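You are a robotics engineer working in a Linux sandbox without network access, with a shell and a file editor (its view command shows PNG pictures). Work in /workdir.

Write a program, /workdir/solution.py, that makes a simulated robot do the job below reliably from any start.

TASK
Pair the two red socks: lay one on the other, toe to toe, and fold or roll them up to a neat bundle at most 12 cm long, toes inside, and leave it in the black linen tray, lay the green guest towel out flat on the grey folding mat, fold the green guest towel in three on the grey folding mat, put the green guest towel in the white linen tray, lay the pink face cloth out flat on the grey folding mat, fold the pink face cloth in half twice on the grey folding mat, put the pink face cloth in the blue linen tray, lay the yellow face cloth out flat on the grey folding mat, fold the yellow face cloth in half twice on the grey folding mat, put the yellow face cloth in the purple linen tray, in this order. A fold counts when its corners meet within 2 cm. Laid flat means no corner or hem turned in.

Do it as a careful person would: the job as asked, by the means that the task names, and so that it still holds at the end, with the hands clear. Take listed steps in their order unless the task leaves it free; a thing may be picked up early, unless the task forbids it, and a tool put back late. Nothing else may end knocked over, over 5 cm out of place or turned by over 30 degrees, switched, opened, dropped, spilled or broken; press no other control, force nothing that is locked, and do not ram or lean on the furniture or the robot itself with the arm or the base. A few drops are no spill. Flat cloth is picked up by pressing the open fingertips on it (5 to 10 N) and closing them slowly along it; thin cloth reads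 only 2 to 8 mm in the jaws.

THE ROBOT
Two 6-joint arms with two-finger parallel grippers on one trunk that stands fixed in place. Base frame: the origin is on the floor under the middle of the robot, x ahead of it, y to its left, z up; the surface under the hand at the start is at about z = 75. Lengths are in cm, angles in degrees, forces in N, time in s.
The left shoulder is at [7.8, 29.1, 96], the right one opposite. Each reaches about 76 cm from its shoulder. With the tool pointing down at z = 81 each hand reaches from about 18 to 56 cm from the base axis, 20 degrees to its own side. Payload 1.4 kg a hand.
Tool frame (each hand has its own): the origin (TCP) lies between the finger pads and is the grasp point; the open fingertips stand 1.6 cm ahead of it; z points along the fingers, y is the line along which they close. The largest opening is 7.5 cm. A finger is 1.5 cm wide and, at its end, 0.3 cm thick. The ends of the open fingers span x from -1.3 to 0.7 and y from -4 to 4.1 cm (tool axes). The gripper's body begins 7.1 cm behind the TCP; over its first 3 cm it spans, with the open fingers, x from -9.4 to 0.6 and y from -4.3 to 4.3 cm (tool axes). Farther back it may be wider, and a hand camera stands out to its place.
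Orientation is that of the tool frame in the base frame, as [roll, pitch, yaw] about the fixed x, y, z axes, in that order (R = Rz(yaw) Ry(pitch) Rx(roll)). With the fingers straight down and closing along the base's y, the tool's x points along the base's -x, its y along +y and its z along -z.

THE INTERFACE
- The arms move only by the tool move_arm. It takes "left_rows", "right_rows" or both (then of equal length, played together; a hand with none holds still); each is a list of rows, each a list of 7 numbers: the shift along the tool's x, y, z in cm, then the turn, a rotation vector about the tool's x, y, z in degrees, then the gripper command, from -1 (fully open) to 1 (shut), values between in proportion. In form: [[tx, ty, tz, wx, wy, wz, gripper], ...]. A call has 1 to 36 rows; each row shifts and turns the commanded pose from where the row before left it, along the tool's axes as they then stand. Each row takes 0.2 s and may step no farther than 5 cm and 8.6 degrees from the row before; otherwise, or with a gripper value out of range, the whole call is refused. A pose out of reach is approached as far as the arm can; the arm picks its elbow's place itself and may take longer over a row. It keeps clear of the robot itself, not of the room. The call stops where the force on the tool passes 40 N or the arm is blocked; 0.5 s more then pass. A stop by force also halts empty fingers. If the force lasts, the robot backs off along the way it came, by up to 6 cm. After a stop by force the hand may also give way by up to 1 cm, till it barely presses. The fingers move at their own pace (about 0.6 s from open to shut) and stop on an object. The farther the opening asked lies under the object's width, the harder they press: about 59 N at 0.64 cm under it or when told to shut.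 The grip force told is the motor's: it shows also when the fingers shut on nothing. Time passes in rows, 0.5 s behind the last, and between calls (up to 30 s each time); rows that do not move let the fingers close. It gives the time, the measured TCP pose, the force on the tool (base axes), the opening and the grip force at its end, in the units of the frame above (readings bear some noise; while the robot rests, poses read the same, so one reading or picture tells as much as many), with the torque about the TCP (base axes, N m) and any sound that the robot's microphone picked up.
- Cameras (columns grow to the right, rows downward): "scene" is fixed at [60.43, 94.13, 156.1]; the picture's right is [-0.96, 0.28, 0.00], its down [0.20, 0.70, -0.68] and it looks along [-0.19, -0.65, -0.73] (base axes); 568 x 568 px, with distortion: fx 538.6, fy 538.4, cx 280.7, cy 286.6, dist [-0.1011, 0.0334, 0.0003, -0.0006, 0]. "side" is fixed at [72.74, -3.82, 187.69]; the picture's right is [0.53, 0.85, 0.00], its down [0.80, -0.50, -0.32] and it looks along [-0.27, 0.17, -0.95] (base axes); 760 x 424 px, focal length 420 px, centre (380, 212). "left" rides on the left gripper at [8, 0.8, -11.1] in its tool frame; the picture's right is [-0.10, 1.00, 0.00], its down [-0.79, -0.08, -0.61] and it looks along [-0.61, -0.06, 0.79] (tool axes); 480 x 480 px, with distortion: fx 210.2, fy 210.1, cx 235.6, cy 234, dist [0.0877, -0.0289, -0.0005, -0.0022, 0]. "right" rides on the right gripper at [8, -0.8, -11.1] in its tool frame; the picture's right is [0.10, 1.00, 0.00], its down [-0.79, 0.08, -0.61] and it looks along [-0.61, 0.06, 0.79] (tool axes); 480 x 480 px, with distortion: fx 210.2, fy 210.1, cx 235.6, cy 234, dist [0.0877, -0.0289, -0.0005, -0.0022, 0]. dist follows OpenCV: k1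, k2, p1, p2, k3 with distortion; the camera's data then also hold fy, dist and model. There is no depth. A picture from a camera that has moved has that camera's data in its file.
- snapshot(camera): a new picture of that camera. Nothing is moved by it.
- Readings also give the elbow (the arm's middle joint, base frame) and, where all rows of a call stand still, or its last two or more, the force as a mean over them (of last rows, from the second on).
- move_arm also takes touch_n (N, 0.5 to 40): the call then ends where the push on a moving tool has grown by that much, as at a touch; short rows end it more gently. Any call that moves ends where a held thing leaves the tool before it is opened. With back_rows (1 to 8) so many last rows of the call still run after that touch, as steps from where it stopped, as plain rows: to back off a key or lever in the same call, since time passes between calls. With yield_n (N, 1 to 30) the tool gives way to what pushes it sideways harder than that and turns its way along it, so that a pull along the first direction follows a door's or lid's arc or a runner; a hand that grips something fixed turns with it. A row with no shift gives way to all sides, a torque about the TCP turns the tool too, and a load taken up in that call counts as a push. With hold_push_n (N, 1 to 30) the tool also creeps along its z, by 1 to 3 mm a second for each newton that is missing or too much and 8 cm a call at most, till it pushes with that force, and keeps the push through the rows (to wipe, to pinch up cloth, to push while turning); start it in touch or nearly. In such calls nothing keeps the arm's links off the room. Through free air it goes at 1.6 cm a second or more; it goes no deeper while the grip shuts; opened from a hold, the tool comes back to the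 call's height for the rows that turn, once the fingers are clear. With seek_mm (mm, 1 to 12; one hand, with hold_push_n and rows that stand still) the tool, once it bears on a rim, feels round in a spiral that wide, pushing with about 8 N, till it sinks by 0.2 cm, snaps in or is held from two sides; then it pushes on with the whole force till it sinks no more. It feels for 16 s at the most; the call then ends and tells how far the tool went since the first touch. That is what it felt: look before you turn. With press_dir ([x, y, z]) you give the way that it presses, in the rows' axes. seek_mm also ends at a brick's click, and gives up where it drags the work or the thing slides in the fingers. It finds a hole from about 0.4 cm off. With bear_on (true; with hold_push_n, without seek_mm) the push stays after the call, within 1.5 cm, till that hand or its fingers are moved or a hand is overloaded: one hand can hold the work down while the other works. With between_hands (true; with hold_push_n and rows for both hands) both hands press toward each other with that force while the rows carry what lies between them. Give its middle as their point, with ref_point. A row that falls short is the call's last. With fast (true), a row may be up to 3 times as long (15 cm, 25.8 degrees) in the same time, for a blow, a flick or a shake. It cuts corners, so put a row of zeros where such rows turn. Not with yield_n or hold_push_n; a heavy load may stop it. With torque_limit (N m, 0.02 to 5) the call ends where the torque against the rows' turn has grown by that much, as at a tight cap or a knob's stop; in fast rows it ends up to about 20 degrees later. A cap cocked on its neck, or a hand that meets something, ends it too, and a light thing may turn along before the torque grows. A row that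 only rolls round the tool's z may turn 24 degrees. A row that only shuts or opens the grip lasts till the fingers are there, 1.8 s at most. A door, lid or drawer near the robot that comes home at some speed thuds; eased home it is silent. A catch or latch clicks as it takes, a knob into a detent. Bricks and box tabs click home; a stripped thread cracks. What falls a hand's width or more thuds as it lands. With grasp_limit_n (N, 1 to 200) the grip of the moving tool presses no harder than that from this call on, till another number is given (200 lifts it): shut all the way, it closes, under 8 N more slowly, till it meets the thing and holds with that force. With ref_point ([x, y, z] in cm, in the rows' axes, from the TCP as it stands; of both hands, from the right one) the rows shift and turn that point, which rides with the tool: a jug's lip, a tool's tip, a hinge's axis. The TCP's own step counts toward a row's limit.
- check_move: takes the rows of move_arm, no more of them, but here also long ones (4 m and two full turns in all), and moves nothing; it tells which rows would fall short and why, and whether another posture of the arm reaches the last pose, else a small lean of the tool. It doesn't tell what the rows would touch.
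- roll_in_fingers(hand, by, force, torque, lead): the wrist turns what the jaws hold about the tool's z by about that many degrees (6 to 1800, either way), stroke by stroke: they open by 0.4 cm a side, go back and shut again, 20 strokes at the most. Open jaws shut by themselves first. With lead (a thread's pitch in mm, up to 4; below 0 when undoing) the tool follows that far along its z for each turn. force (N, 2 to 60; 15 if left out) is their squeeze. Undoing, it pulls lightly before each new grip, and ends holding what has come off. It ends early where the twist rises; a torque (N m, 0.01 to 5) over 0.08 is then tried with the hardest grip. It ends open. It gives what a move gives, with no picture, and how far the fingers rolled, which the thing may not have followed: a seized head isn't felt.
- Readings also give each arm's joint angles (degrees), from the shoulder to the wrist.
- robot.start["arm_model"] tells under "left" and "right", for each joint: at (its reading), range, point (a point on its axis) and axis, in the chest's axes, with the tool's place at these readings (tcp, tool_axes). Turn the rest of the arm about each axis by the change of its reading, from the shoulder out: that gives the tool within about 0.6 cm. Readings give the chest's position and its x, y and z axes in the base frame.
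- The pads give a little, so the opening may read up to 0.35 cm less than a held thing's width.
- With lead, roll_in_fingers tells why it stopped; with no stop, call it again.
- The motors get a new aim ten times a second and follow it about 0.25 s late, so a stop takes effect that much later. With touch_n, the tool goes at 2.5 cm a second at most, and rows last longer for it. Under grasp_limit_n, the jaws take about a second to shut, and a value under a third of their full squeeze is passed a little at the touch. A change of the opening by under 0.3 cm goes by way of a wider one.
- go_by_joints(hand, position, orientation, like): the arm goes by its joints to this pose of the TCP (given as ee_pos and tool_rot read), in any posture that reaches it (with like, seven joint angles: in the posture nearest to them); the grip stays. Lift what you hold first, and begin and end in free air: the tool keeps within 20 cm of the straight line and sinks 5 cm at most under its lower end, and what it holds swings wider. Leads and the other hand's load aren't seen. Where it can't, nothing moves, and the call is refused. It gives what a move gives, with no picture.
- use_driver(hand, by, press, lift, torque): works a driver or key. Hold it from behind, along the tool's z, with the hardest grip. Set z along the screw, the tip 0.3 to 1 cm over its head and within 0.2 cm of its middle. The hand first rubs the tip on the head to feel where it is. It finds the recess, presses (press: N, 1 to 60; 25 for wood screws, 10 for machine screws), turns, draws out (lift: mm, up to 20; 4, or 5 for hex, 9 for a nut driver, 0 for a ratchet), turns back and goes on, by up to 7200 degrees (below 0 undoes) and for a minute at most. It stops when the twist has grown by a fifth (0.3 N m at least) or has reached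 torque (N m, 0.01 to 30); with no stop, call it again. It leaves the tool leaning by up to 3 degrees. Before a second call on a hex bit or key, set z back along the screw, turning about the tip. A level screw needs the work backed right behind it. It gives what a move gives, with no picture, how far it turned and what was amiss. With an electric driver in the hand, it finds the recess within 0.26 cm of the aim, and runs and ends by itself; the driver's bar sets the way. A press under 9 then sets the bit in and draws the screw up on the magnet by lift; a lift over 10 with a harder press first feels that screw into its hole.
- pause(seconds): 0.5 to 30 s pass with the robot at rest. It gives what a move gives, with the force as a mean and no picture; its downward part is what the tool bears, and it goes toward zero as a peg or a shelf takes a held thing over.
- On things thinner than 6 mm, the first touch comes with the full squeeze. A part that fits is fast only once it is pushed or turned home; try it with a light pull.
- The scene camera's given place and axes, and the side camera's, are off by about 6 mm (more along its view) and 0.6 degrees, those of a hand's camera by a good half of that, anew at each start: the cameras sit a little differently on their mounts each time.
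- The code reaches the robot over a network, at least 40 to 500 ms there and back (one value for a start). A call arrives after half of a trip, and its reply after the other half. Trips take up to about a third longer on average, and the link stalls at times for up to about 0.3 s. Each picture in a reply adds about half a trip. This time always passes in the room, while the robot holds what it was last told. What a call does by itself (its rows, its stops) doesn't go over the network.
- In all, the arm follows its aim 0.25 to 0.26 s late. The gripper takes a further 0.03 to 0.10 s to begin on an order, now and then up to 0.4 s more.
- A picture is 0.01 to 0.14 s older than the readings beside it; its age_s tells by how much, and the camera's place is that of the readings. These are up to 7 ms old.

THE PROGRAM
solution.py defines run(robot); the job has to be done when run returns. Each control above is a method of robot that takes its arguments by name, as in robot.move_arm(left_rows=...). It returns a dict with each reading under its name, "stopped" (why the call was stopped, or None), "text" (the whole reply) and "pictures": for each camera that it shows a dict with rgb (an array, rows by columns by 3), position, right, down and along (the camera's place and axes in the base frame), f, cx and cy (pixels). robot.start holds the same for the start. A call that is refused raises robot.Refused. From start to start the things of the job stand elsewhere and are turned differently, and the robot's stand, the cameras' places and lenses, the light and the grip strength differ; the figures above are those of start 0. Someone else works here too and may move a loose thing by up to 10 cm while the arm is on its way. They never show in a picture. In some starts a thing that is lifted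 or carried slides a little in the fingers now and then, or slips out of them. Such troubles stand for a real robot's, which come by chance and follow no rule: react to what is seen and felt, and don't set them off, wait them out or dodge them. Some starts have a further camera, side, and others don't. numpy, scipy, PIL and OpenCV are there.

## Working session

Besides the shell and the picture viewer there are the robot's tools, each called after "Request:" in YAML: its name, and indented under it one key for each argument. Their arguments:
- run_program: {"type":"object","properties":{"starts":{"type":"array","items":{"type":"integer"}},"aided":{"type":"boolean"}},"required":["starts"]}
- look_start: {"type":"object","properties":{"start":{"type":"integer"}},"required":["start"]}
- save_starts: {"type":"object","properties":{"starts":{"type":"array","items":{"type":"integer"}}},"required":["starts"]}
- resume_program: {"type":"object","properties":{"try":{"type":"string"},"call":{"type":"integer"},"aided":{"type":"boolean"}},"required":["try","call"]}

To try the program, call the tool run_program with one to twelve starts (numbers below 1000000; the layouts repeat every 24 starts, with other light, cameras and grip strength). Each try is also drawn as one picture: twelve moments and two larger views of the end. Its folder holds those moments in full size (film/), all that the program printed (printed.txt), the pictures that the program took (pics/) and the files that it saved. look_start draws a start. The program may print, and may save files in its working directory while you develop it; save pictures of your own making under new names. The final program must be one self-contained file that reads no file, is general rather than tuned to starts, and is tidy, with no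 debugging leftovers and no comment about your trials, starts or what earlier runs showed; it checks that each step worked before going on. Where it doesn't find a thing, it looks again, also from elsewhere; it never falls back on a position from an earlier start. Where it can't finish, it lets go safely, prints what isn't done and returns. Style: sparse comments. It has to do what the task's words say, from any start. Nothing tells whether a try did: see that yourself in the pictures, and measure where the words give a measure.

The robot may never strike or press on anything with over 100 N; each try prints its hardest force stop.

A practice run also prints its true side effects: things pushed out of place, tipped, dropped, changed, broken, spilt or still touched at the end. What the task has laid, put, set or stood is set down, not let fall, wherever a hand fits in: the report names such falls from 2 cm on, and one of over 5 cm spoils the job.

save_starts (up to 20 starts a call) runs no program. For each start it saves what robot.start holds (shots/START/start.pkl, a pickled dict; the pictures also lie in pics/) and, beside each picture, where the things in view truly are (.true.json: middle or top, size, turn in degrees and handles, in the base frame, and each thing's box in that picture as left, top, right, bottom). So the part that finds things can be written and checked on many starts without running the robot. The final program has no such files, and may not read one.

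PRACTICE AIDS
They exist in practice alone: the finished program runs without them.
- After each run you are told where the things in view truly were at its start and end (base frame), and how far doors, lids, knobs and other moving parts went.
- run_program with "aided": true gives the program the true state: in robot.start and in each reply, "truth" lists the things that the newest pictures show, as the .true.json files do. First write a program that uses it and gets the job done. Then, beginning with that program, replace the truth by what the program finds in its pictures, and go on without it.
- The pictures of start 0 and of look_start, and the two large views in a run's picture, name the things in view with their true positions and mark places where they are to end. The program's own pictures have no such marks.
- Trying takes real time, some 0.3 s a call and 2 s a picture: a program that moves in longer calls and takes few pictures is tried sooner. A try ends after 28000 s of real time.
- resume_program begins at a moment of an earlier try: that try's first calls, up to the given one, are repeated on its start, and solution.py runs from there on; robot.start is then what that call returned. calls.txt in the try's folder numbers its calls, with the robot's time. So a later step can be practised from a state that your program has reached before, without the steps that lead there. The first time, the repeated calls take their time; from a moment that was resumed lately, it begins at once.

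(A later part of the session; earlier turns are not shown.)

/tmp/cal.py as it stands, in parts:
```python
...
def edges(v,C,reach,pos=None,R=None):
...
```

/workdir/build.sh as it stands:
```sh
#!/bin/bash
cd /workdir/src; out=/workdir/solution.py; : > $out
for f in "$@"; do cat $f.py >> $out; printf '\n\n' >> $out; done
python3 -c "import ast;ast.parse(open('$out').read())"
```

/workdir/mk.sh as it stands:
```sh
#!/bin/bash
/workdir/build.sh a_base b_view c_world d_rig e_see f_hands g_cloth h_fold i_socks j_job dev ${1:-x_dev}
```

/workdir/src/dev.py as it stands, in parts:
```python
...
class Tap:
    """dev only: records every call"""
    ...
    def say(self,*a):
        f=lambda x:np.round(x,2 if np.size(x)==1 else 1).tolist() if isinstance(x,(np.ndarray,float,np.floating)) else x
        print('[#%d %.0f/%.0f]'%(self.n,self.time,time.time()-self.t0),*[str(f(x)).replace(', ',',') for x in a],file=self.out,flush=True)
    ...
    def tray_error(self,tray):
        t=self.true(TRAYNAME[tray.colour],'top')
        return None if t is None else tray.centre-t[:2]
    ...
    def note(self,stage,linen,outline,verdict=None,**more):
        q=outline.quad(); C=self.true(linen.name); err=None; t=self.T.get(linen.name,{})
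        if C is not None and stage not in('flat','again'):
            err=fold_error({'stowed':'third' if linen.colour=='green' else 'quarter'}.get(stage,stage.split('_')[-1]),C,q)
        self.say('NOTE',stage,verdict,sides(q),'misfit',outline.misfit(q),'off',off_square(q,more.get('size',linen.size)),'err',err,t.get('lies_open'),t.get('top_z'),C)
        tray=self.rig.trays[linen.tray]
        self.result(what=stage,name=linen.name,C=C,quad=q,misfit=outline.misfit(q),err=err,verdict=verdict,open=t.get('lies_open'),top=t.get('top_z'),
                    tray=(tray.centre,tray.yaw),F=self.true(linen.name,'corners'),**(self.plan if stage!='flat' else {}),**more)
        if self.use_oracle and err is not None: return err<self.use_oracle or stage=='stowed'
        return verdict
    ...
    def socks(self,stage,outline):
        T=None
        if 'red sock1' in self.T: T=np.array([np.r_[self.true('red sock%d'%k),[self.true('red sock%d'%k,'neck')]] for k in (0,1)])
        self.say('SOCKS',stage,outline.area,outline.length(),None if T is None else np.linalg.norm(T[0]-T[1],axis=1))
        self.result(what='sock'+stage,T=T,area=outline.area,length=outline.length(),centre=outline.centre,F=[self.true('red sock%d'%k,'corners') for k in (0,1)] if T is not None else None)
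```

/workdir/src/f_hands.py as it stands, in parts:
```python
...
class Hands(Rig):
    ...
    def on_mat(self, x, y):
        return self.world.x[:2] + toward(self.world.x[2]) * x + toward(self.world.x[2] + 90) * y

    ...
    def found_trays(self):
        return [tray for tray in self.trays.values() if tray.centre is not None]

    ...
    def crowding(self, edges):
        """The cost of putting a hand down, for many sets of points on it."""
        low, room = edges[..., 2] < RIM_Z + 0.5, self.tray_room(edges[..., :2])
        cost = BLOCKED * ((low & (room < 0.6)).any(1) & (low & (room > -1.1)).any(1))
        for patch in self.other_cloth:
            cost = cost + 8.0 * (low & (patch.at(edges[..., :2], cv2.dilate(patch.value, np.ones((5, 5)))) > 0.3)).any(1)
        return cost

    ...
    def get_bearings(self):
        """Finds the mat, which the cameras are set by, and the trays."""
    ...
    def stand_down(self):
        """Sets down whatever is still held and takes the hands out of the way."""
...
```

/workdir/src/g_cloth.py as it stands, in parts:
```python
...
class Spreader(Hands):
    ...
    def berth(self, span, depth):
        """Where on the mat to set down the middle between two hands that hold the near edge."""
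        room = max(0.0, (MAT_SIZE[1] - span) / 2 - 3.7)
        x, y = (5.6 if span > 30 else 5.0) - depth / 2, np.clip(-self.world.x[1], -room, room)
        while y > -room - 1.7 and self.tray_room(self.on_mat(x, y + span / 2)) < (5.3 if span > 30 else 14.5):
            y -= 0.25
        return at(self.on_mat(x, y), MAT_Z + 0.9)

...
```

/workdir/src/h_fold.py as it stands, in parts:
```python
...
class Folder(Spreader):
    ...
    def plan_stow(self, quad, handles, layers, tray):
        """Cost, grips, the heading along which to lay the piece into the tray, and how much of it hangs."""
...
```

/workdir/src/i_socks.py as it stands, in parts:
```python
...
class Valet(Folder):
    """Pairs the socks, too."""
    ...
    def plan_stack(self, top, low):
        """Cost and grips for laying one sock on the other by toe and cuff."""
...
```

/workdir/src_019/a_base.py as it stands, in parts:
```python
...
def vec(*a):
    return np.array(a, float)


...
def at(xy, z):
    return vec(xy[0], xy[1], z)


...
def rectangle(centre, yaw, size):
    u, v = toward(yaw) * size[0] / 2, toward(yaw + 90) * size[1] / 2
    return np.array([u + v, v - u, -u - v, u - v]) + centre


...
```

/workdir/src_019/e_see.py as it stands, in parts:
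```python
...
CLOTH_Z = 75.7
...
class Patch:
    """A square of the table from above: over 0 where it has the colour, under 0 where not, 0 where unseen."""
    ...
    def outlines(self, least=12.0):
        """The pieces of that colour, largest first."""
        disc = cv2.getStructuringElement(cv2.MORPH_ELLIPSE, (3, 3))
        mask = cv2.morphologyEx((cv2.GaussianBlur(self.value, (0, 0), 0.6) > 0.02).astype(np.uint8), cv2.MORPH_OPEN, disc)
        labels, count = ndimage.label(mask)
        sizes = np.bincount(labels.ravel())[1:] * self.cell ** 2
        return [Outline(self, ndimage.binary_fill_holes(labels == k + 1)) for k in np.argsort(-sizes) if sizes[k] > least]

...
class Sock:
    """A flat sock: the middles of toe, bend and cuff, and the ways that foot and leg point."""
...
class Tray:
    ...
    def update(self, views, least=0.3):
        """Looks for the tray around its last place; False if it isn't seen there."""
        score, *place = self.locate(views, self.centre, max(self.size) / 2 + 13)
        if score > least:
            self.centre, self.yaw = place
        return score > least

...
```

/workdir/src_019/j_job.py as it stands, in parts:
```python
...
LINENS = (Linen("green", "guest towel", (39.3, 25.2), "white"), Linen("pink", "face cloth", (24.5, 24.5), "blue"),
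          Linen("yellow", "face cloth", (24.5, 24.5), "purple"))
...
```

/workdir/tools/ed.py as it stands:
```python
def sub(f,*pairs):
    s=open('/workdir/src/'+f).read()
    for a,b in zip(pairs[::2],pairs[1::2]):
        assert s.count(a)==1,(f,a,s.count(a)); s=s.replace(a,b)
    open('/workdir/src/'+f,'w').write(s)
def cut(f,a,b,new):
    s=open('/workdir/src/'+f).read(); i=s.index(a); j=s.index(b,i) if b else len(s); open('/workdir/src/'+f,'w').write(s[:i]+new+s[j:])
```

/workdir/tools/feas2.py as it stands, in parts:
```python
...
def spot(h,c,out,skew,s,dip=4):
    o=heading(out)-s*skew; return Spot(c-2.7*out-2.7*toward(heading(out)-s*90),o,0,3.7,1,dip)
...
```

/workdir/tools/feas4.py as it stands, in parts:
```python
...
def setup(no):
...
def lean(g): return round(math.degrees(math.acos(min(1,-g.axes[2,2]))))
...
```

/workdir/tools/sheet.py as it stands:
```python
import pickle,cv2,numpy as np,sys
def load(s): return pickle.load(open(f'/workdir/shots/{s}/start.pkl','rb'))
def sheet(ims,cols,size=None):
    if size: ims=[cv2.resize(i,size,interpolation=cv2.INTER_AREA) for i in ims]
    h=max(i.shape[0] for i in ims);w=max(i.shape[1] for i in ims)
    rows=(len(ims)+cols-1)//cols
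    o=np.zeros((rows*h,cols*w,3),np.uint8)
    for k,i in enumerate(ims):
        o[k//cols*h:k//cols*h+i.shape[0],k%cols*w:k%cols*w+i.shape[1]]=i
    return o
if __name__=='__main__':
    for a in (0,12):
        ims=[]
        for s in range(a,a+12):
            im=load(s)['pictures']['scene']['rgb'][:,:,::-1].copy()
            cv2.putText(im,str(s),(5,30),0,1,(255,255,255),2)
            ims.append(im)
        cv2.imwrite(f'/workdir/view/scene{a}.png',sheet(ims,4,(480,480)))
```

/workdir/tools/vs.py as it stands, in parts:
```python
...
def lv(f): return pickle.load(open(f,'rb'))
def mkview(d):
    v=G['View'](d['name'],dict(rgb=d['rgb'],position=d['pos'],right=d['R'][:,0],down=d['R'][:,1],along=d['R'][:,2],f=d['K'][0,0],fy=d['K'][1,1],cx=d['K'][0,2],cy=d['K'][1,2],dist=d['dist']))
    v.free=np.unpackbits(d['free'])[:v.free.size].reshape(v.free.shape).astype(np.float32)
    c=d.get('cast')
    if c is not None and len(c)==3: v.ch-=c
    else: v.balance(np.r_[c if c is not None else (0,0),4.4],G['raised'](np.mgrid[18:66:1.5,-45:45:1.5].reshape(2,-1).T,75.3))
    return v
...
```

```bash
cd /workdir && wc -l /tmp/dry_start17/say.txt; grep -v "close\|down\|shut\|cand" /tmp/dry_start17/say.txt | cut -c1-170 | head -70; tail -5 tools/fake.py; grep "stack\|trays" runs/012_start41/say.txt | head -5 | cut -c1-250
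```

```text
855 /tmp/dry_start17/say.txt
[#0 0/0] trays black [67.6,3.1] [0.0,-0.1] white [33.1,0.1] [0.0,-3.5] blue [26.1,16.6] [0.0,-4.7] purple [45.6,21.1] [0.5,-0.6]
[#0 0/0] JOB socks
[#4 7/1] SOCKS look 175.12 29.29 [18.5,17.3,14.8,14.9,17.2]
[#4 7/1] stack 1.81 [45.9,-29.2] [28.8,-30.7]
[#13 30/2] SOCKS look 177.92 29.39 [0.3,0.2,0.2,0.2,17.2]
[#18 41/2] over [-0.0,-0.0,0.4] [-0.7,-0.5,1.0] 0.5
[#21 46/2] SOCKS fold 115.24 18.57 [0.5,0.2,0.2,0.2,17.2]
[#26 55/2] over [-0.0,0.0,0.4] [-0.7,-0.5,1.0] 0.5
[#29 60/2] SOCKS fold 70.88 10.37 [0.5,0.8,0.2,0.2,17.2]
[#31 65/2] tray black True [66.6,2.3] -41.0 [-0.8,-1.0]
[#38 78/3] recheck True [1.2,-0.8] [0.4,-1.8]
[#39 79/3] in [64.4,3.4,77.7] [-0.2,0.1,-0.5] 0.5
[#42 84/3] SOCKS stowed 71.96 10.5 [0.5,0.8,0.2,0.2,17.2]
[#42 84/3] DONE socks
[#42 84/3] JOB green guest towel
[#45 89/3] NOTE flat None [19.5,8.8,16.2,9.5] misfit 7.45 off 23.07 err None 0.21 83.7 [[62.5,-14.3,75.6],[69.8,-21.2,75.6],[54.2,-32.7,75.6],[65.0,-15.9,75.6]]
[#45 89/3] hold right [56.1,-30.0] 229.5 0.0
[#53 109/4] NOTE flat None [11.2,36.6,13.8,36.6] misfit 10.11 off 13.95 err None 0.21 83.7 [[43.4,-44.1,75.6],[27.0,-31.6,75.6],[23.5,-9.4,75.6],[39.2,-24.6,75.6]]
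[#53 109/4] hold left [25.0,-12.5] 106.21 8.79 right [41.3,-41.2] 303.87 -68.87
[#60 125/4] taut 43.89 0.5 0.5
[#66 138/5] NOTE flat None [38.6,24.9,38.6,24.8] misfit 0.29 off 0.7 err None 0.21 83.7 [[50.4,-9.2,75.6],[25.2,-8.9,75.6],[24.7,-48.2,75.6],[49.9,-48.5,75.6]]
[#66 138/10] PLAN part 2.61 ['right','left'] [0.0,1.0] {'short': 0.8}
[#77 161/10] drift right [0.1,-3.0] 0.07999999821186066 1.0
[#77 161/10] drift left [-0.1,-3.0] 0.05999999865889549 1.0
[#77 161/10] drift true right [-0.2,-13.7] seen [0.1,-3.0]
[#77 161/10] drift true left [-0.2,-13.7] seen [-0.1,-3.0]
[#78 164/10] over [0.0,0.0,0.4] [-0.7,-0.5,1.0] 0.5 [0.0,-0.0,0.4] [-0.2,0.1,-0.5] 0.5
[#83 174/11] NOTE part True [24.4,24.6,24.5,24.7] misfit 0.54 off 1.59 err 2.42 0.21 83.7 [[50.3,-23.7,75.6],[25.1,-23.5,75.6],[24.9,-34.5,75.6],[50.1,-34.7,75.6]]
[#83 174/12] PLAN third 6.39 ['left','right'] [-0.0,-1.0] {'short': 0.3}
[#91 190/13] drift left [-0.3,0.0] 0.0 0.96
[#91 190/13] drift right [0.0,-0.1] 0.019999999552965164 0.8
[#91 190/13] drift true left [0.0,0.0] seen [-0.3,0.0]
[#91 190/13] drift true right [0.0,0.0] seen [0.0,-0.1]
[#92 192/13] over [0.0,-0.0,0.4] [-0.2,0.1,-0.5] 0.5 [0.0,0.0,0.4] [-0.7,-0.5,1.0] 0.5
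[#95 200/13] NOTE third True [12.2,24.5,12.2,24.4] misfit 0.32 off 0.93 err 1.5 0.21 83.7 [[50.4,-21.1,75.6],[25.2,-20.4,75.6],[25.3,-9.5,75.6],[50.5,-10.0,75.6]]
[#101 209/13] tray white True [33.9,3.3] 0.0 [1.0,-0.5]
[#101 209/14] PLAN stow 3.82 ['right'] [1.0,0.0] {'sbite': 4.6,'ahead': 0.3}
[#101 209/14] handle -8.45 26 0.65
[#105 217/14] slid [-2.4,0.4,-0.0] [-0.7,-0.5,1.0]
[#105 217/14] TRACK slid spread 27.6 [[4.7,-5.0,-1.4],[-20.5,-4.4,-1.4],[-20.3,6.6,-1.4],[4.9,6.1,-1.4]]
[#109 224/14] recheck True [-1.0,0.2] [-0.0,-0.2]
[#109 224/14] TRACK hang spread 27.6 [[28.7,-24.3,-25.5],[3.5,-23.7,-25.5],[3.6,-12.8,-25.5],[28.8,-13.3,-25.5]]
[#110 229/14] in [0.0,0.0,0.4] [-0.7,-0.5,1.0] 0.3
[#110 229/14] TRACK laid spread 27.6 [[8.5,-24.4,-1.4],[-16.7,-23.8,-1.4],[-16.5,-12.8,-1.4],[8.7,-13.3,-1.4]]
[#117 238/15] NOTE stowed True [12.3,24.5,12.6,24.3] misfit 0.35 off 0.89 err 1.69 0.21 83.7 [[50.3,-21.1,75.6],[25.1,-20.5,75.6],[25.3,-9.5,75.6],[50.5,-10.0,75.6]]
[#117 238/15] TRACK stowed spread 27.6 [[12.5,-5.8,0.2],[-12.7,-5.2,0.2],[-12.5,5.7,0.2],[12.7,5.2,0.2]]
[#117 238/15] placed 4.03 -19.45 17.2
[#121 243/15] UPSET the green guest towel isn't in its tray
[#126 254/16] hold left [27.4,-11.8] 134.99 -9.99 right [48.0,-20.2] 315.0 -80.0
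[#133 271/16] taut 43.89 0.5 0.5
[#139 284/16] NOTE flat None [38.7,24.9,38.6,25.1] misfit 0.35 off 0.75 err None 0.21 83.7 [[50.8,-9.7,75.6],[25.6,-8.8,75.6],[24.2,-48.1,75.6],[49.4,-49.0,75.6]]
[#139 284/21] PLAN part 2.57 ['right','left'] [0.0,1.0] {'short': 0.8}
[#150 307/22] drift right [0.1,-3.0] 0.07000000029802322 1.0
[#150 307/22] drift left [-0.3,-3.0] 0.07000000029802322 1.0
[#150 307/22] drift true right [-0.6,-13.6] seen [0.1,-3.0]
[#150 307/22] drift true left [-0.6,-13.6] seen [-0.3,-3.0]
[#151 309/22] over [0.0,0.0,0.4] [-0.7,-0.5,1.0] 0.5 [0.0,-0.0,0.4] [-0.2,0.1,-0.5] 0.5
[#155 320/22] NOTE part True [24.4,24.6,24.7,24.8] misfit 0.46 off 1.56 err 2.63 0.21 83.7 [[50.8,-24.1,75.6],[25.6,-23.9,75.6],[24.8,-34.5,75.6],[50.0,-35.4,75.6]]
[#155 320/24] PLAN third 6.23 ['left','right'] [-0.0,-1.0] {'short': 0.3}
[#163 337/24] drift left [-0.1,0.0] 0.0 0.98
[#163 337/24] drift right [0.1,-0.1] 0.029999999329447746 0.8
[#163 337/24] drift true left [-0.0,0.0] seen [-0.1,0.0]
[#163 337/24] drift true right [-0.0,0.0] seen [0.1,-0.1]
[#164 339/24] over [0.0,-0.0,0.4] [-0.2,0.1,-0.5] 0.5 [0.0,0.0,0.4] [-0.7,-0.5,1.0] 0.5
[#167 346/24] NOTE third True [12.0,24.6,12.4,24.6] misfit 0.41 off 1.07 err 1.85 0.21 83.7 [[50.9,-22.2,75.6],[25.7,-20.1,75.6],[25.9,-9.5,75.6],[51.1,-10.9,75.6]]
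[#173 356/25] tray white True [33.9,3.3] 0.0 [1.0,-0.5]
[#173 356/25] PLAN stow 3.72 ['right'] [1.0,-0.0] {'sbite': 4.0,'ahead': 0.3}
[#173 356/25] handle -10.28 26 2.12
[#177 364/25] slid [-1.7,0.4,-0.0] [-0.7,-0.5,1.0]
[#177 364/25] TRACK slid spread 28.0 [[4.1,-5.6,-1.4],[-21.0,-3.5,-1.4],[-20.9,7.2,-1.4],[4.3,5.8,-1.4]]
        self.t+=0.4
        return {'pictures':{camera:self.render(camera)},'text':'','truth':self.truth(),'time_s':self.t}
if __name__=='__main__':
    G['View'].fingertips=lambda self,g:g; G['CYCLES']=int(os.environ.get('CYCLES',2)); G['LAST']=float(os.environ.get('LAST',0))
    t0=time.process_time(); G['run'](Fake()); L=[l[:150] for l in open('say.txt').read().split('\n') if any(w in l for w in (sys.argv[2].split(',') if len(sys.argv)>2 else ['PLAN','UPSET','DONE','FAIL','Error','END','ABORT','stack','Failed']))]; print('\n'.join(L[:60])); print('cpu',time.process_time()-t0)
[#0 0/0] trays black [68.1,4.0] [0.1,0.8] white [34.1,4.5] [0.6,0.9] blue [27.1,21.5] [0.6,0.2] purple [46.6,22.5] [1.1,0.8]
[#4 6/11] stack 10.41 [47.6,-27.9] [30.4,-29.5]
[#44 97/340] stack 10.63 [46.2,-20.0] [30.3,-29.5]
[#54 119/493] stack 26.63 [30.4,-29.5] [46.1,-20.4]
```

```bash
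cd /workdir && ls runs/012_start41/v | head -4; cat > /tmp/t.py <<'P'
import sys; sys.path.insert(0,'/workdir/tools')
from feas4 import *
from vs import lv,mkview
f,T=setup(17); d=lv('/workdir/runs/012_start41/v/001_red.pkl'); f.world.x[:3]=d['mat']; vs=[mkview(v) for v in d['views']]
for t,c in zip(('black','white','blue','purple'),([68.1,4.0],[34.1,4.5],[27.1,21.5],[46.6,22.5])): f.trays[t].centre=np.array(c)
os_=Patch(vs,'red',f.on_mat(0,0),40).outlines()[:2]; socks=[Sock(o) for o in os_]
for s in socks: print(s.toe,s.bend,s.cuff)
for oc in (0,1):
    f.other_cloth=[Patch(vs,c,f.on_mat(0,0),40,CLOTH_Z,0.5) for c in ('green','pink','yellow')]*oc
    for pair in (socks,socks[::-1]):
        c,g,*_=f.plan_stack(*pair); print(oc,round(c,2),{h:(np.round(x.tip,1),lean(x),round(x.out)) for h,x in g.items()})
P
OMP_NUM_THREADS=1 python3 /tmp/t.py; TOP=28 python3 tools/vs.py 1 500 '012_start41/v/001_red'
```

```text
001_red.pkl
002_close.pkl
003_red.pkl
004_close.pkl
[ 18.92972842 -39.98906618] [ 30.43978736 -29.47650516] [ 29.17247517 -13.8768569 ]
[ 37.82396425 -39.85044385] [ 47.5912882  -27.99709685] [ 44.15802289 -12.7623703 ]
0 1.9 {'left': (array([ 29.2, -14.3,  75.5]), 4, 94), 'right': (array([ 20. , -40. ,  75.5]), 15, -112)}
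0 2.41 {'left': (array([ 44.5, -13.1,  75.5]), 27, 94), 'right': (array([ 38.2, -39.4,  75.5]), 4, -129)}
1 10.6 {'left': (array([ 29. , -14.3,  75.5]), 15, 103), 'right': (array([ 20. , -40. ,  75.5]), 15, -112)}
1 10.57 {'left': (array([ 44.5, -13.1,  75.5]), 27, 94), 'right': (array([ 38.2, -39.4,  75.5]), 15, -129)}
1
```

View /workdir/view/a.png

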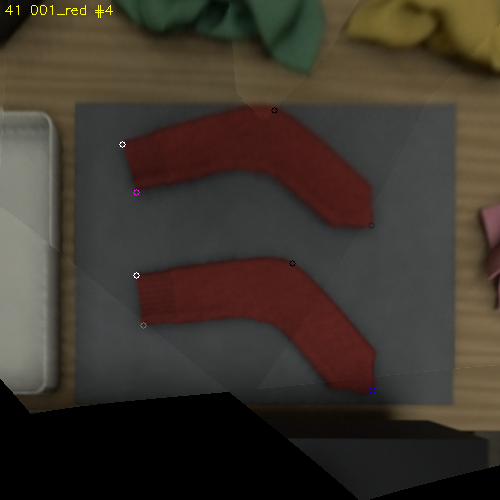

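```bash
cd /workdir && cat > /tmp/e.py <<'P'
import sys; sys.path.insert(0,'tools')
from ed import *
sub('f_hands.py','''            cost = cost + 8.0 * (low & (patch.at(edges[..., :2], cv2.dilate(patch.value, np.ones((5, 5)))) > 0.3)).any(1)
''','''            solid = cv2.dilate(cv2.erode(patch.value, np.ones((4, 4))), np.ones((8, 8)))
            cost = cost + 6.0 * (low & (patch.at(edges[..., :2], solid) > 0.3)).any(1)
''')
sub('f_hands.py','np.ones((4, 4))), np.ones((8, 8))','np.ones((5, 5))), np.ones((9, 9))')
P
python3 /tmp/e.py; OMP_NUM_THREADS=1 python3 /tmp/t.py | tail -2; cat > /tmp/t2.py <<'P'
import sys; sys.path.insert(0,'/workdir/tools')
from feas4 import *
import time
for no in (17,2,21,4,1,13,0,12,5):
    f,T=setup(no); b=f.berth(20.5,24.5); x0=b[0]-2.5; qq=rectangle(vec(x0+6.2,b[1]+6.1),0,(12.4,12.4)); out=[]; t0=time.process_time()
    for t in ('blue','purple'):
        c,g,way,hang=f.plan_stow(qq,((vec(0,1),0),(vec(-1,0),1.5),(vec(0,-1),4),(vec(1,0),5)),4,f.trays[t])
        out+=['%s %.1f'%(t,c)]+([(hh[0],lean(x),round(x.out),x.spot.dip,round(x.spot.turn)) for hh,x in g.items()] if g else [])
    b=f.berth(35.5,25.2); x0=b[0]-2.3; y=f.world.x[1]; 
    for yy in (y-np.sign(y)*np.clip(abs(y)+19.6-17,4,13),):
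        qq=rectangle(vec(x0+12.6,yy),0,(25.2,13))
        c,g,way,hang=f.plan_stow(qq,((vec(1,0),0),(vec(-1,0),0)),3,f.trays['white'])
        out+=['white x0 %.1f y %.0f %.1f'%(x0,yy,c)]+([(hh[0],lean(x),round(x.out),x.spot.dip,round(x.spot.turn)) for hh,x in g.items()] if g else [])
    print(no,f.world.x[1],*out,round(time.process_time()-t0,1))
P
OMP_NUM_THREADS=1 python3 /tmp/t2.py
```

```text
1 1.9 {'left': (array([ 29.2, -14.3,  75.5]), 4, 94), 'right': (array([ 20. , -40. ,  75.5]), 15, -112)}
1 2.41 {'left': (array([ 44.5, -13.1,  75.5]), 27, 94), 'right': (array([ 38.2, -39.4,  75.5]), 4, -129)}
17 -27.8 blue 0.3 ('l', 42, 90, 42, 0) purple 0.1 ('l', 42, 90, 42, -1) white x0 24.7 y -15 3.7 ('r', 44, -8, 26, 0) 1.0
2 -17.8 blue 0.2 ('l', 42, 90, 42, 0) purple 0.1 ('l', 42, 90, 42, 3) white x0 24.7 y -5 4.8 ('r', 44, -8, 26, 0) 0.9
21 -17.8 blue 0.3 ('l', 42, 90, 42, 1) purple 0.1 ('l', 42, 90, 42, 3) white x0 24.7 y -5 4.4 ('r', 44, -8, 26, 0) 0.8
4 -7.8 blue 0.1 ('l', 42, 90, 42, 0) purple 0.1 ('l', 42, 90, 42, -1) white x0 24.7 y 3 3.7 ('l', 44, 8, 26, 0) 0.9
1 2.2 blue 0.1 ('l', 42, 90, 42, 3) purple 0.2 ('l', 42, 90, 42, 0) white x0 24.7 y -3 4.4 ('l', 33, -172, 26, 182) 0.7
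13 2.2 blue 0.0 ('l', 42, 90, 42, 1) purple 0.2 ('l', 42, 90, 42, -1) white x0 24.7 y -3 4.3 ('l', 33, -172, 26, 180) 0.6
0 7.2 blue 0.1 ('l', 42, 90, 42, -4) purple 0.4 ('l', 42, 90, 42, 0) white x0 24.7 y -3 4.0 ('l', 33, -172, 26, 180) 0.3
12 12.2 blue 0.0 ('l', 42, 90, 42, 0) purple 0.9 ('l', 42, 90, 42, 90) white x0 24.7 y -1 3.7 ('l', 33, -172, 26, 180) 0.4
5 17.2 blue 0.2 ('l', 42, 90, 42, -3) purple 1.4 ('l', 42, 90, 42, 90) white x0 24.7 y 4 3.7 ('l', 33, -172, 26, 180) 0.4
```

```bash
cd /workdir && cat > src/x_dev.py <<'P'
def run(robot):
    tap=Tap(robot,CAP); f=Valet(tap); tap.rig=f; tap.use_oracle=ORACLE; tap.P.update(FIXED)
    try:
        f.get_bearings()
        tap.say('trays',*[x for t in f.found_trays() for x in (t.colour,t.centre,tap.tray_error(t))])
        for name,job in [('socks',f.do_socks)]+[(L.name,functools.partial(f.do_linen,L)) for L in (LINENS[1:]+LINENS[:1] if tap.no in LATE else LINENS)]:
            try: tap.say('JOB',name); job(); tap.say('DONE',name)
            except Exception: tap.say('FAILED',traceback.format_exc()[-600:]); f.stand_down()
        f.stand_down(); tap.say('END')
    except (Exception,TimeUp): tap.say('ABORT',traceback.format_exc()[-300:])
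CAP=4000; ORACLE=2.4; FIXED=dict(extra=1,corners=1,sockslack=2.5); LATE=(97,99,104,115)
P
./mk.sh; sed -i 's/^def run(robot):\n    tap=Tap/&/' src/x_dev.py; (OMP_NUM_THREADS=1 timeout 100 python3 tools/fake.py 1 FAIL,Error,ABORT,UPSET,DONE,END 2>&1 | cut -c1-200 | tail; grep -c . /tmp/dry_start1/say.txt; grep "Error\|DONE\|PLAN" /tmp/dry_start1/say.txt | head -12 | cut -c1-150)
sed -i 's/LATE=(97,99,104,115)/LATE=(1,97,99,104,115)/' src/x_dev.py; ./mk.sh; OMP_NUM_THREADS=1 timeout 60 python3 tools/fake.py 1 >/dev/null 2>&1; grep "Error\|DONE\|PLAN\|UPSET\|handle" /tmp/dry_start1/say.txt | head -22 | cut -c1-170
```

```text
[#475 917/47] FAILED Traceback (most recent call last):
[#523 1016/50] UPSET the yellow face cloth lies askew
[#573 1118/52] UPSET the yellow face cloth lies askew
[#603 1179/54] UPSET the yellow face cloth lies askew
[#633 1239/56] UPSET the yellow face cloth lies askew
[#663 1300/58] UPSET the yellow face cloth lies askew
[#732 1425/61] UPSET the yellow face cloth isn't in its tray
[#733 1428/61] FAILED Traceback (most recent call last):
[#733 1428/61] END
cpu 59.429442756
468
[#42 81/3] DONE socks
[#58 113/6] PLAN part 3.7 ['left','right'] [-0.0,-1.0] {'short': 0.8}
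[#93 178/12] PLAN part 3.81 ['left','right'] [-0.0,-1.0] {'short': 0.8}
[#128 242/17] PLAN part 3.8 ['left','right'] [-0.0,-1.0] {'short': 0.8}
[#163 306/22] PLAN part 3.81 ['left','right'] [-0.0,-1.0] {'short': 0.8}
[#198 371/27] PLAN part 3.81 ['left','right'] [-0.0,-1.0] {'short': 0.8}
[#233 435/31] PLAN part 3.71 ['left','right'] [-0.0,-1.0] {'short': 0.8}
[#279 524/35] PLAN half 1.26 ['right','left'] [1.0,-0.1] {'tuck': 1.3,'short': 0.3}
[#297 554/35] PLAN quarter 0.1 ['right'] [-0.1,-1.0] {'inset': 3.2,'wide': 0.9,'past': 0.4}
[#324 614/37] PLAN half 1.26 ['right','left'] [1.0,0.0] {'tuck': 1.0,'short': 0.0}
[#342 643/38] PLAN quarter 0.09 ['right'] [0.0,-1.0] {'inset': 3.2,'wide': 0.3,'past': 0.9}
[#370 706/40] PLAN half 1.26 ['right','left'] [1.0,0.0] {'tuck': 1.3,'short': 0.3}
[#42 81/2] DONE socks
[#60 121/4] PLAN half 1.26 ['right','left'] [1.0,-0.0] {'tuck': 1.0,'short': 0.3}
[#78 151/5] PLAN quarter 0.09 ['right'] [-0.0,-1.0] {'inset': 2.2,'wide': 0.9,'past': 0.4}
[#89 172/5] UPSET the pink face cloth lies askew
[#105 209/7] PLAN half 1.26 ['right','left'] [1.0,0.0] {'tuck': 1.0,'short': 0.0}
[#123 239/7] PLAN quarter 0.09 ['right'] [-0.0,-1.0] {'inset': 2.2,'wide': 0.3,'past': 0.9}
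[#134 262/8] UPSET the pink face cloth lies askew
[#150 299/9] PLAN half 1.26 ['right','left'] [1.0,-0.0] {'tuck': 1.3,'short': 0.3}
[#164 323/10] UPSET the pink face cloth lies askew
[#180 359/11] PLAN half 1.28 ['right','left'] [1.0,0.0] {'tuck': 1.0,'short': 0.0}
[#198 389/12] PLAN quarter 0.09 ['right'] [0.0,-1.0] {'inset': 2.2,'wide': 0.3,'past': 0.9}
[#209 411/12] UPSET the pink face cloth lies askew
[#225 448/13] PLAN half 1.26 ['right','left'] [1.0,-0.0] {'tuck': 1.0,'short': 0.0}
[#243 477/14] PLAN quarter 0.09 ['right'] [-0.0,-1.0] {'inset': 2.2,'wide': 0.3,'past': 0.9}
[#258 505/15] PLAN stow 0.05 ['left'] [-0.0,1.0] {'sbite': 4.0,'ahead': 0.3}
[#258 505/15] handle 85.81 42 4.27
[#278 537/15] UPSET the pink face cloth isn't in its tray
[#294 574/17] PLAN half 1.26 ['right','left'] [1.0,0.0] {'tuck': 1.0,'short': 0.3}
[#312 604/18] PLAN quarter 0.04 ['right'] [0.0,-1.0] {'inset': 3.2,'wide': 0.3,'past': 0.9}
[#323 628/18] UPSET the pink face cloth lies askew
[#358 703/20] PLAN half 1.28 ['right','left'] [1.0,-0.0] {'tuck': 1.0,'short': 0.3}
[#376 733/21] PLAN quarter 0.09 ['right'] [-0.0,-1.0] {'inset': 3.2,'wide': 0.3,'past': 0.9}
```

```bash
cd /workdir && python3 - <<'P'
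import sys; sys.path.insert(0,'tools')
from ed import *
sub('dev.py',"return err<self.use_oracle or stage=='stowed'","return err<self.use_oracle+1.8*(linen.colour=='green') or stage=='stowed'")
P
./mk.sh; cp -r src src_029
```

```text
(no output)
```

Request:
run_program:
  starts: [96,97,98,99,100,101,104,108,109,113,115,118]
  aided: true

```text
start 96: the program ran to its end; ended at 1365 s after 642 calls; force stops 0; side effects: none; picture: runs/030_start96/film.png
truly, at the start (base frame, cm): linen sock top [71.2, 40.1, 75.4], turned 102.0 degrees; red sock middle [26.3, 3.8, 75.7], its own corners (two of the hem, then the upper outer ends) [[18.8, -8.7, 75.8], [32.4, 1.3, 75.8], [29.8, 18.6, 75.8], [24.3, 17.4, 76.0]], the middle of its top edge [25.0, 1.2, 75.4], 100% lying open; red sock middle [43.6, 9.7, 75.7], its own corners (two of the hem, then the upper outer ends) [[37.6, -3.5, 75.8], [50.0, 7.9, 75.8], [45.6, 24.8, 75.8], [40.2, 23.1, 76.0]], the middle of its top edge [42.7, 7.0, 75.4], 100% lying open; green guest towel middle [63.0, 19.0, 77.6], its own corners [[64.6, 26.9, 75.3], [71.3, 18.8, 75.7], [54.6, 8.6, 75.4], [66.5, 24.7, 80.6]], 22% lying open; grey folding mat top [34.0, 7.2, 75.3], turned 90.0 degrees; linen towel top [33.0, 38.7, 75.4], turned -90.0 degrees; pink face cloth middle [30.8, -25.2, 77.0], its own corners [[24.7, -19.0, 76.2], [28.1, -26.4, 75.3], [23.2, -33.8, 75.7], [28.0, -17.8, 75.8]], 31% lying open; linen pink top [26.0, 57.1, 75.4], turned -94.0 degrees; yellow face cloth middle [63.2, -6.9, 76.8], its own corners [[72.9, -8.3, 77.5], [67.7, -13.6, 75.3], [55.5, -17.0, 77.1], [69.3, -1.5, 75.3]], 31% lying open; linen yellow top [44.0, 56.4, 75.4], turned -90.0 degrees; white linen tray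 middle [33.0, 38.7, 76.5], turned -90.0 degrees; blue linen tray middle [26.0, 57.1, 76.5], turned -94.0 degrees; purple linen tray middle [44.0, 56.4, 76.5], turned -90.0 degrees
truly, at the end (base frame, cm): linen sock top [71.2, 40.1, 75.4], turned 102.0 degrees; red sock middle [70.8, 39.8, 77.2], its own corners (two of the hem, then the upper outer ends) [[74.5, 38.3, 75.6], [63.1, 41.8, 77.7], [78.2, 43.3, 76.2], [78.2, 37.8, 76.5]], the middle of its top edge [66.8, 35.9, 75.9], 52% lying open; red sock middle [71.5, 39.8, 76.9], its own corners (two of the hem, then the upper outer ends) [[75.6, 38.6, 75.7], [63.8, 40.6, 76.9], [77.8, 43.8, 75.6], [78.3, 38.3, 75.9]], the middle of its top edge [68.5, 36.2, 75.9], 46% lying open; green guest towel middle [33.4, 39.4, 76.5], its own corners [[19.9, 36.1, 76.4], [45.5, 33.2, 76.3], [46.8, 44.0, 78.0], [21.7, 46.9, 78.2]], 34% lying open; grey folding mat top [34.0, 7.2, 75.3], turned 90.0 degrees; linen towel top [32.4, 39.2, 75.4], turned -90.0 degrees; pink face cloth middle [30.4, 1.0, 76.0], its own corners [[25.4, 14.2, 76.0], [24.7, -10.1, 77.2], [25.1, -12.0, 76.0], [24.9, 12.6, 75.6]], 52% lying open; linen pink top [26.0, 57.1, 75.4], turned -94.0 degrees; yellow face cloth middle [63.2, -6.9, 76.8], its own corners [[72.9, -8.3, 77.5], [67.7, -13.6, 75.3], [55.3, -16.9, 77.2], [69.3, -1.5, 75.3]], 31% lying open; linen yellow top [44.0, 56.4, 75.4], turned -90.0 degrees; blue linen tray middle [26.0, 57.1, 76.5], turned -94.0 degrees; white linen tray middle [32.4, 39.2, 76.5], turned -90.0 degrees; purple linen tray middle [44.0, 56.4, 76.5], turned -90.0 degrees; address label middle [37.5, 73.0, 82.5], turned -90.0 degrees; label feeder middle [40.1, 73.0, 78.7], turned -90.0 degrees
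truly, parts that move: light switch rocker turns from -7 (shut) to 7 (open) degrees: -7 at the start, -7 to -7 on the way, -7 at the end

start 97: the program ran to its end; ended at 131 s after 77 calls; force stops 13, the hardest at 40 N; side effects: none; picture: runs/030_start97/film.png
truly, at the start (base frame, cm): linen sock top [70.8, 32.0, 75.4], turned -168.0 degrees; red sock middle [25.7, -1.5, 75.7], its own corners (two of the hem, then the upper outer ends) [[19.5, -14.6, 75.8], [32.0, -3.4, 75.8], [27.8, 13.6, 75.8], [22.4, 11.9, 76.0]], the middle of its top edge [24.7, -4.2, 75.4], 100% lying open; red sock middle [42.1, 5.1, 75.7], its own corners (two of the hem, then the upper outer ends) [[35.1, -7.7, 75.8], [48.3, 2.8, 75.8], [45.1, 20.0, 75.8], [39.6, 18.6, 76.0]], the middle of its top edge [40.9, 2.5, 75.4], 100% lying open; green guest towel middle [60.0, 10.7, 77.8], its own corners [[60.6, 17.4, 75.3], [68.4, 11.6, 75.8], [52.4, -0.5, 75.4], [63.4, 16.9, 80.5]], 22% lying open; grey folding mat top [34.0, 2.2, 75.3], turned 90.0 degrees; linen towel top [32.3, 33.0, 75.4], turned -88.0 degrees; pink face cloth middle [38.4, -30.9, 77.1], its own corners [[31.6, -25.2, 76.1], [35.1, -32.7, 75.3], [32.5, -38.1, 80.0], [35.8, -23.2, 76.5]], 26% lying open; linen pink top [24.3, 53.9, 75.4], turned -87.0 degrees; yellow face cloth middle [60.1, -23.4, 76.6], its own corners [[68.0, -17.2, 76.1], [67.1, -27.5, 75.3], [61.1, -35.6, 75.3], [62.3, -13.3, 75.3]], 35% lying open; linen yellow top [44.0, 51.4, 75.4], turned -90.0 degrees; white linen tray middle [32.3, 33.0, 76.5], turned -88.0 degrees
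truly, at the end (base frame, cm): linen sock top [70.8, 32.0, 75.4], turned -168.0 degrees; red sock middle [25.9, 9.9, 77.8], its own corners (two of the hem, then the upper outer ends) [[25.9, 8.9, 78.3], [28.3, 14.1, 79.0], [28.1, 12.9, 75.5], [22.7, 10.8, 75.5]], the middle of its top edge [22.3, 12.0, 77.8], 34% lying open; red sock middle [25.5, 9.3, 77.6], its own corners (two of the hem, then the upper outer ends) [[26.4, 10.9, 76.8], [26.1, 14.4, 78.9], [28.2, 12.6, 76.2], [23.6, 11.4, 75.9]], the middle of its top edge [23.3, 10.3, 76.3], 27% lying open; green guest towel middle [60.0, 10.7, 77.8], its own corners [[60.6, 17.4, 75.3], [68.4, 11.6, 75.8], [52.4, -0.5, 75.4], [63.4, 16.9, 80.5]], 22% lying open; grey folding mat top [34.0, 2.2, 75.3], turned 90.0 degrees; linen towel top [32.3, 33.0, 75.4], turned -88.0 degrees; pink face cloth middle [38.4, -30.9, 77.1], its own corners [[31.6, -25.2, 76.1], [35.1, -32.7, 75.3], [32.5, -38.1, 80.0], [35.8, -23.2, 76.5]], 26% lying open; linen pink top [24.3, 53.9, 75.4], turned -87.0 degrees; yellow face cloth middle [60.1, -23.4, 76.6], its own corners [[68.0, -17.2, 76.1], [67.1, -27.5, 75.3], [61.1, -35.6, 75.3], [62.3, -13.3, 75.3]], 35% lying open; linen yellow top [44.0, 51.4, 75.4], turned -90.0 degrees; blue linen tray middle [24.3, 53.9, 76.5], turned -87.0 degrees; white linen tray middle [32.3, 33.0, 76.5], turned -88.0 degrees; address label middle [37.5, 68.0, 82.5], turned -90.0 degrees; purple linen tray middle [44.0, 51.4, 76.5], turned -90.0 degrees; label feeder middle [40.1, 68.0, 78.7], turned -90.0 degrees; red tape gun middle [35.3, 82.9, 77.9], turned 2.0 degrees

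start 98: the program ran to its end; ended at 1464 s after 617 calls; force stops 2, the hardest at 45 N; side effects: none; picture: runs/030_start98/film.png
truly, at the start (base frame, cm): linen sock top [67.1, 10.3, 75.4], turned 88.0 degrees; red sock middle [27.5, -12.9, 75.7], its own corners (two of the hem, then the upper outer ends) [[19.4, -25.0, 75.8], [33.5, -15.7, 75.8], [31.9, 1.7, 75.8], [26.3, 0.8, 76.0]], the middle of its top edge [26.2, -15.4, 75.4], 100% lying open; red sock middle [43.4, -18.3, 75.7], its own corners (two of the hem, then the upper outer ends) [[37.3, -31.5, 75.8], [49.8, -20.1, 75.8], [45.4, -3.2, 75.9], [40.0, -4.9, 76.0]], the middle of its top edge [42.5, -21.0, 75.4], 100% lying open; green guest towel middle [61.5, -11.6, 77.9], its own corners [[62.5, -4.4, 75.3], [69.8, -11.3, 75.8], [54.2, -22.8, 75.4], [65.0, -6.0, 80.0]], 21% lying open; grey folding mat top [34.0, -17.8, 75.3], turned 90.0 degrees; linen towel top [33.0, 13.7, 75.4], turned -90.0 degrees; pink face cloth middle [41.8, -49.9, 77.0], its own corners [[34.6, -44.4, 76.1], [39.0, -52.0, 75.3], [37.7, -60.7, 75.3], [37.8, -42.9, 76.4]], 30% lying open; linen pink top [26.0, 31.4, 75.4], turned -90.0 degrees; yellow face cloth middle [59.5, -39.8, 76.9], its own corners [[67.6, -33.7, 77.5], [67.4, -42.6, 76.5], [61.3, -52.6, 76.8], [58.9, -31.2, 75.3]], 32% lying open; linen yellow top [45.2, 31.9, 75.4], turned -87.0 degrees; white linen tray middle [33.0, 13.7, 76.5], turned -90.0 degrees; blue linen tray middle [26.0, 31.4, 76.5], turned -90.0 degrees; purple linen tray middle [45.2, 31.9, 76.5], turned -87.0 degrees
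truly, at the end (base frame, cm): linen sock top [67.1, 10.3, 75.4], turned 88.0 degrees; red sock middle [68.1, 10.6, 77.5], its own corners (two of the hem, then the upper outer ends) [[66.9, 10.2, 77.2], [65.4, 14.9, 79.1], [68.0, 12.8, 75.5], [67.2, 7.7, 75.5]], the middle of its top edge [64.7, 9.1, 77.0], 33% lying open; red sock middle [68.0, 10.5, 77.4], its own corners (two of the hem, then the upper outer ends) [[65.1, 12.2, 76.7], [65.3, 14.2, 78.3], [66.2, 13.1, 75.5], [65.8, 8.9, 75.5]], the middle of its top edge [66.5, 8.7, 77.4], 27% lying open; green guest towel middle [29.3, 17.8, 77.1], its own corners [[19.1, 20.0, 75.7], [36.1, 9.6, 76.9], [43.6, 15.8, 78.3], [19.7, 11.4, 75.7]], 27% lying open; grey folding mat top [34.0, -17.8, 75.3], turned 90.0 degrees; linen towel top [29.0, 15.5, 75.4], turned -92.0 degrees; pink face cloth middle [30.8, -14.6, 76.3], its own corners [[27.3, -31.5, 75.9], [31.5, -15.8, 75.5], [25.5, -0.6, 75.6], [44.2, -14.7, 75.6]], 60% lying open; linen pink top [25.9, 32.1, 75.4], turned -92.0 degrees; yellow face cloth middle [59.1, -39.8, 76.7], its own corners [[66.9, -33.0, 77.9], [67.4, -42.8, 76.9], [61.4, -52.5, 76.8], [56.6, -30.2, 75.3]], 35% lying open; linen yellow top [45.2, 32.0, 75.4], turned -87.0 degrees; address label middle [37.5, 48.0, 82.5], turned -90.0 degrees; blue linen tray middle [25.9, 32.1, 76.5], turned -92.0 degrees; label feeder middle [40.1, 48.0, 78.7], turned -90.0 degrees; red tape gun middle [35.4, 62.9, 77.9], turned 2.0 degrees; purple linen tray middle [45.2, 32.0, 76.5], turned -87.0 degrees; brown carton back bottom flap middle [25.4, 83.0, 76.1], turned to 0.0 degrees (shut 90.0, open 0.0)
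truly, parts that move: brown carton back bottom flap turns from 90 (shut) to 0 (open) degrees: 0 at the start, 0 to 0 on the way, 0 at the end; brown carton right bottom flap turns from 90 (shut) to 0 (open) degrees: -0 at the start, -0 to -0 on the way, -0 at the end

start 99: the program ran to its end; ended at 1378 s after 589 calls; force stops 0; side effects: wash yellow is still touched; picture: runs/030_start99/film.png
truly, at the start (base frame, cm): linen sock top [63.9, 17.2, 75.4], turned 68.0 degrees; red sock middle [28.0, -18.3, 75.7], its own corners (two of the hem, then the upper outer ends) [[22.1, -31.5, 75.8], [34.4, -20.1, 75.8], [29.9, -3.1, 75.8], [24.5, -4.9, 76.0]], the middle of its top edge [27.1, -21.0, 75.4], 100% lying open; red sock middle [43.4, -18.3, 75.7], its own corners (two of the hem, then the upper outer ends) [[37.3, -31.5, 75.8], [49.8, -20.1, 75.8], [45.4, -3.2, 75.9], [40.0, -4.9, 76.0]], the middle of its top edge [42.5, -21.0, 75.4], 100% lying open; green guest towel middle [64.3, -11.5, 77.7], its own corners [[64.8, -4.9, 75.3], [72.6, -11.2, 75.8], [56.6, -21.9, 75.4], [67.5, -5.0, 80.3]], 21% lying open; grey folding mat top [34.0, -17.8, 75.3], turned 90.0 degrees; linen towel top [33.0, 13.7, 75.4], turned -90.0 degrees; pink face cloth middle [32.3, -50.9, 76.9], its own corners [[25.0, -45.8, 76.0], [29.5, -53.2, 75.3], [28.8, -61.4, 75.5], [29.0, -41.9, 76.3]], 29% lying open; linen pink top [26.0, 31.4, 75.4], turned -90.0 degrees; yellow face cloth middle [59.5, -42.9, 76.9], its own corners [[66.6, -35.5, 75.3], [67.0, -45.0, 75.5], [62.6, -55.1, 76.6], [58.3, -34.1, 75.3]], 34% lying open; linen yellow top [44.0, 31.4, 75.4], turned -90.0 degrees; white linen tray middle [33.0, 13.7, 76.5], turned -90.0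 degrees; blue linen tray middle [26.0, 31.4, 76.5], turned -90.0 degrees; purple linen tray middle [44.0, 31.4, 76.5], turned -90.0 degrees
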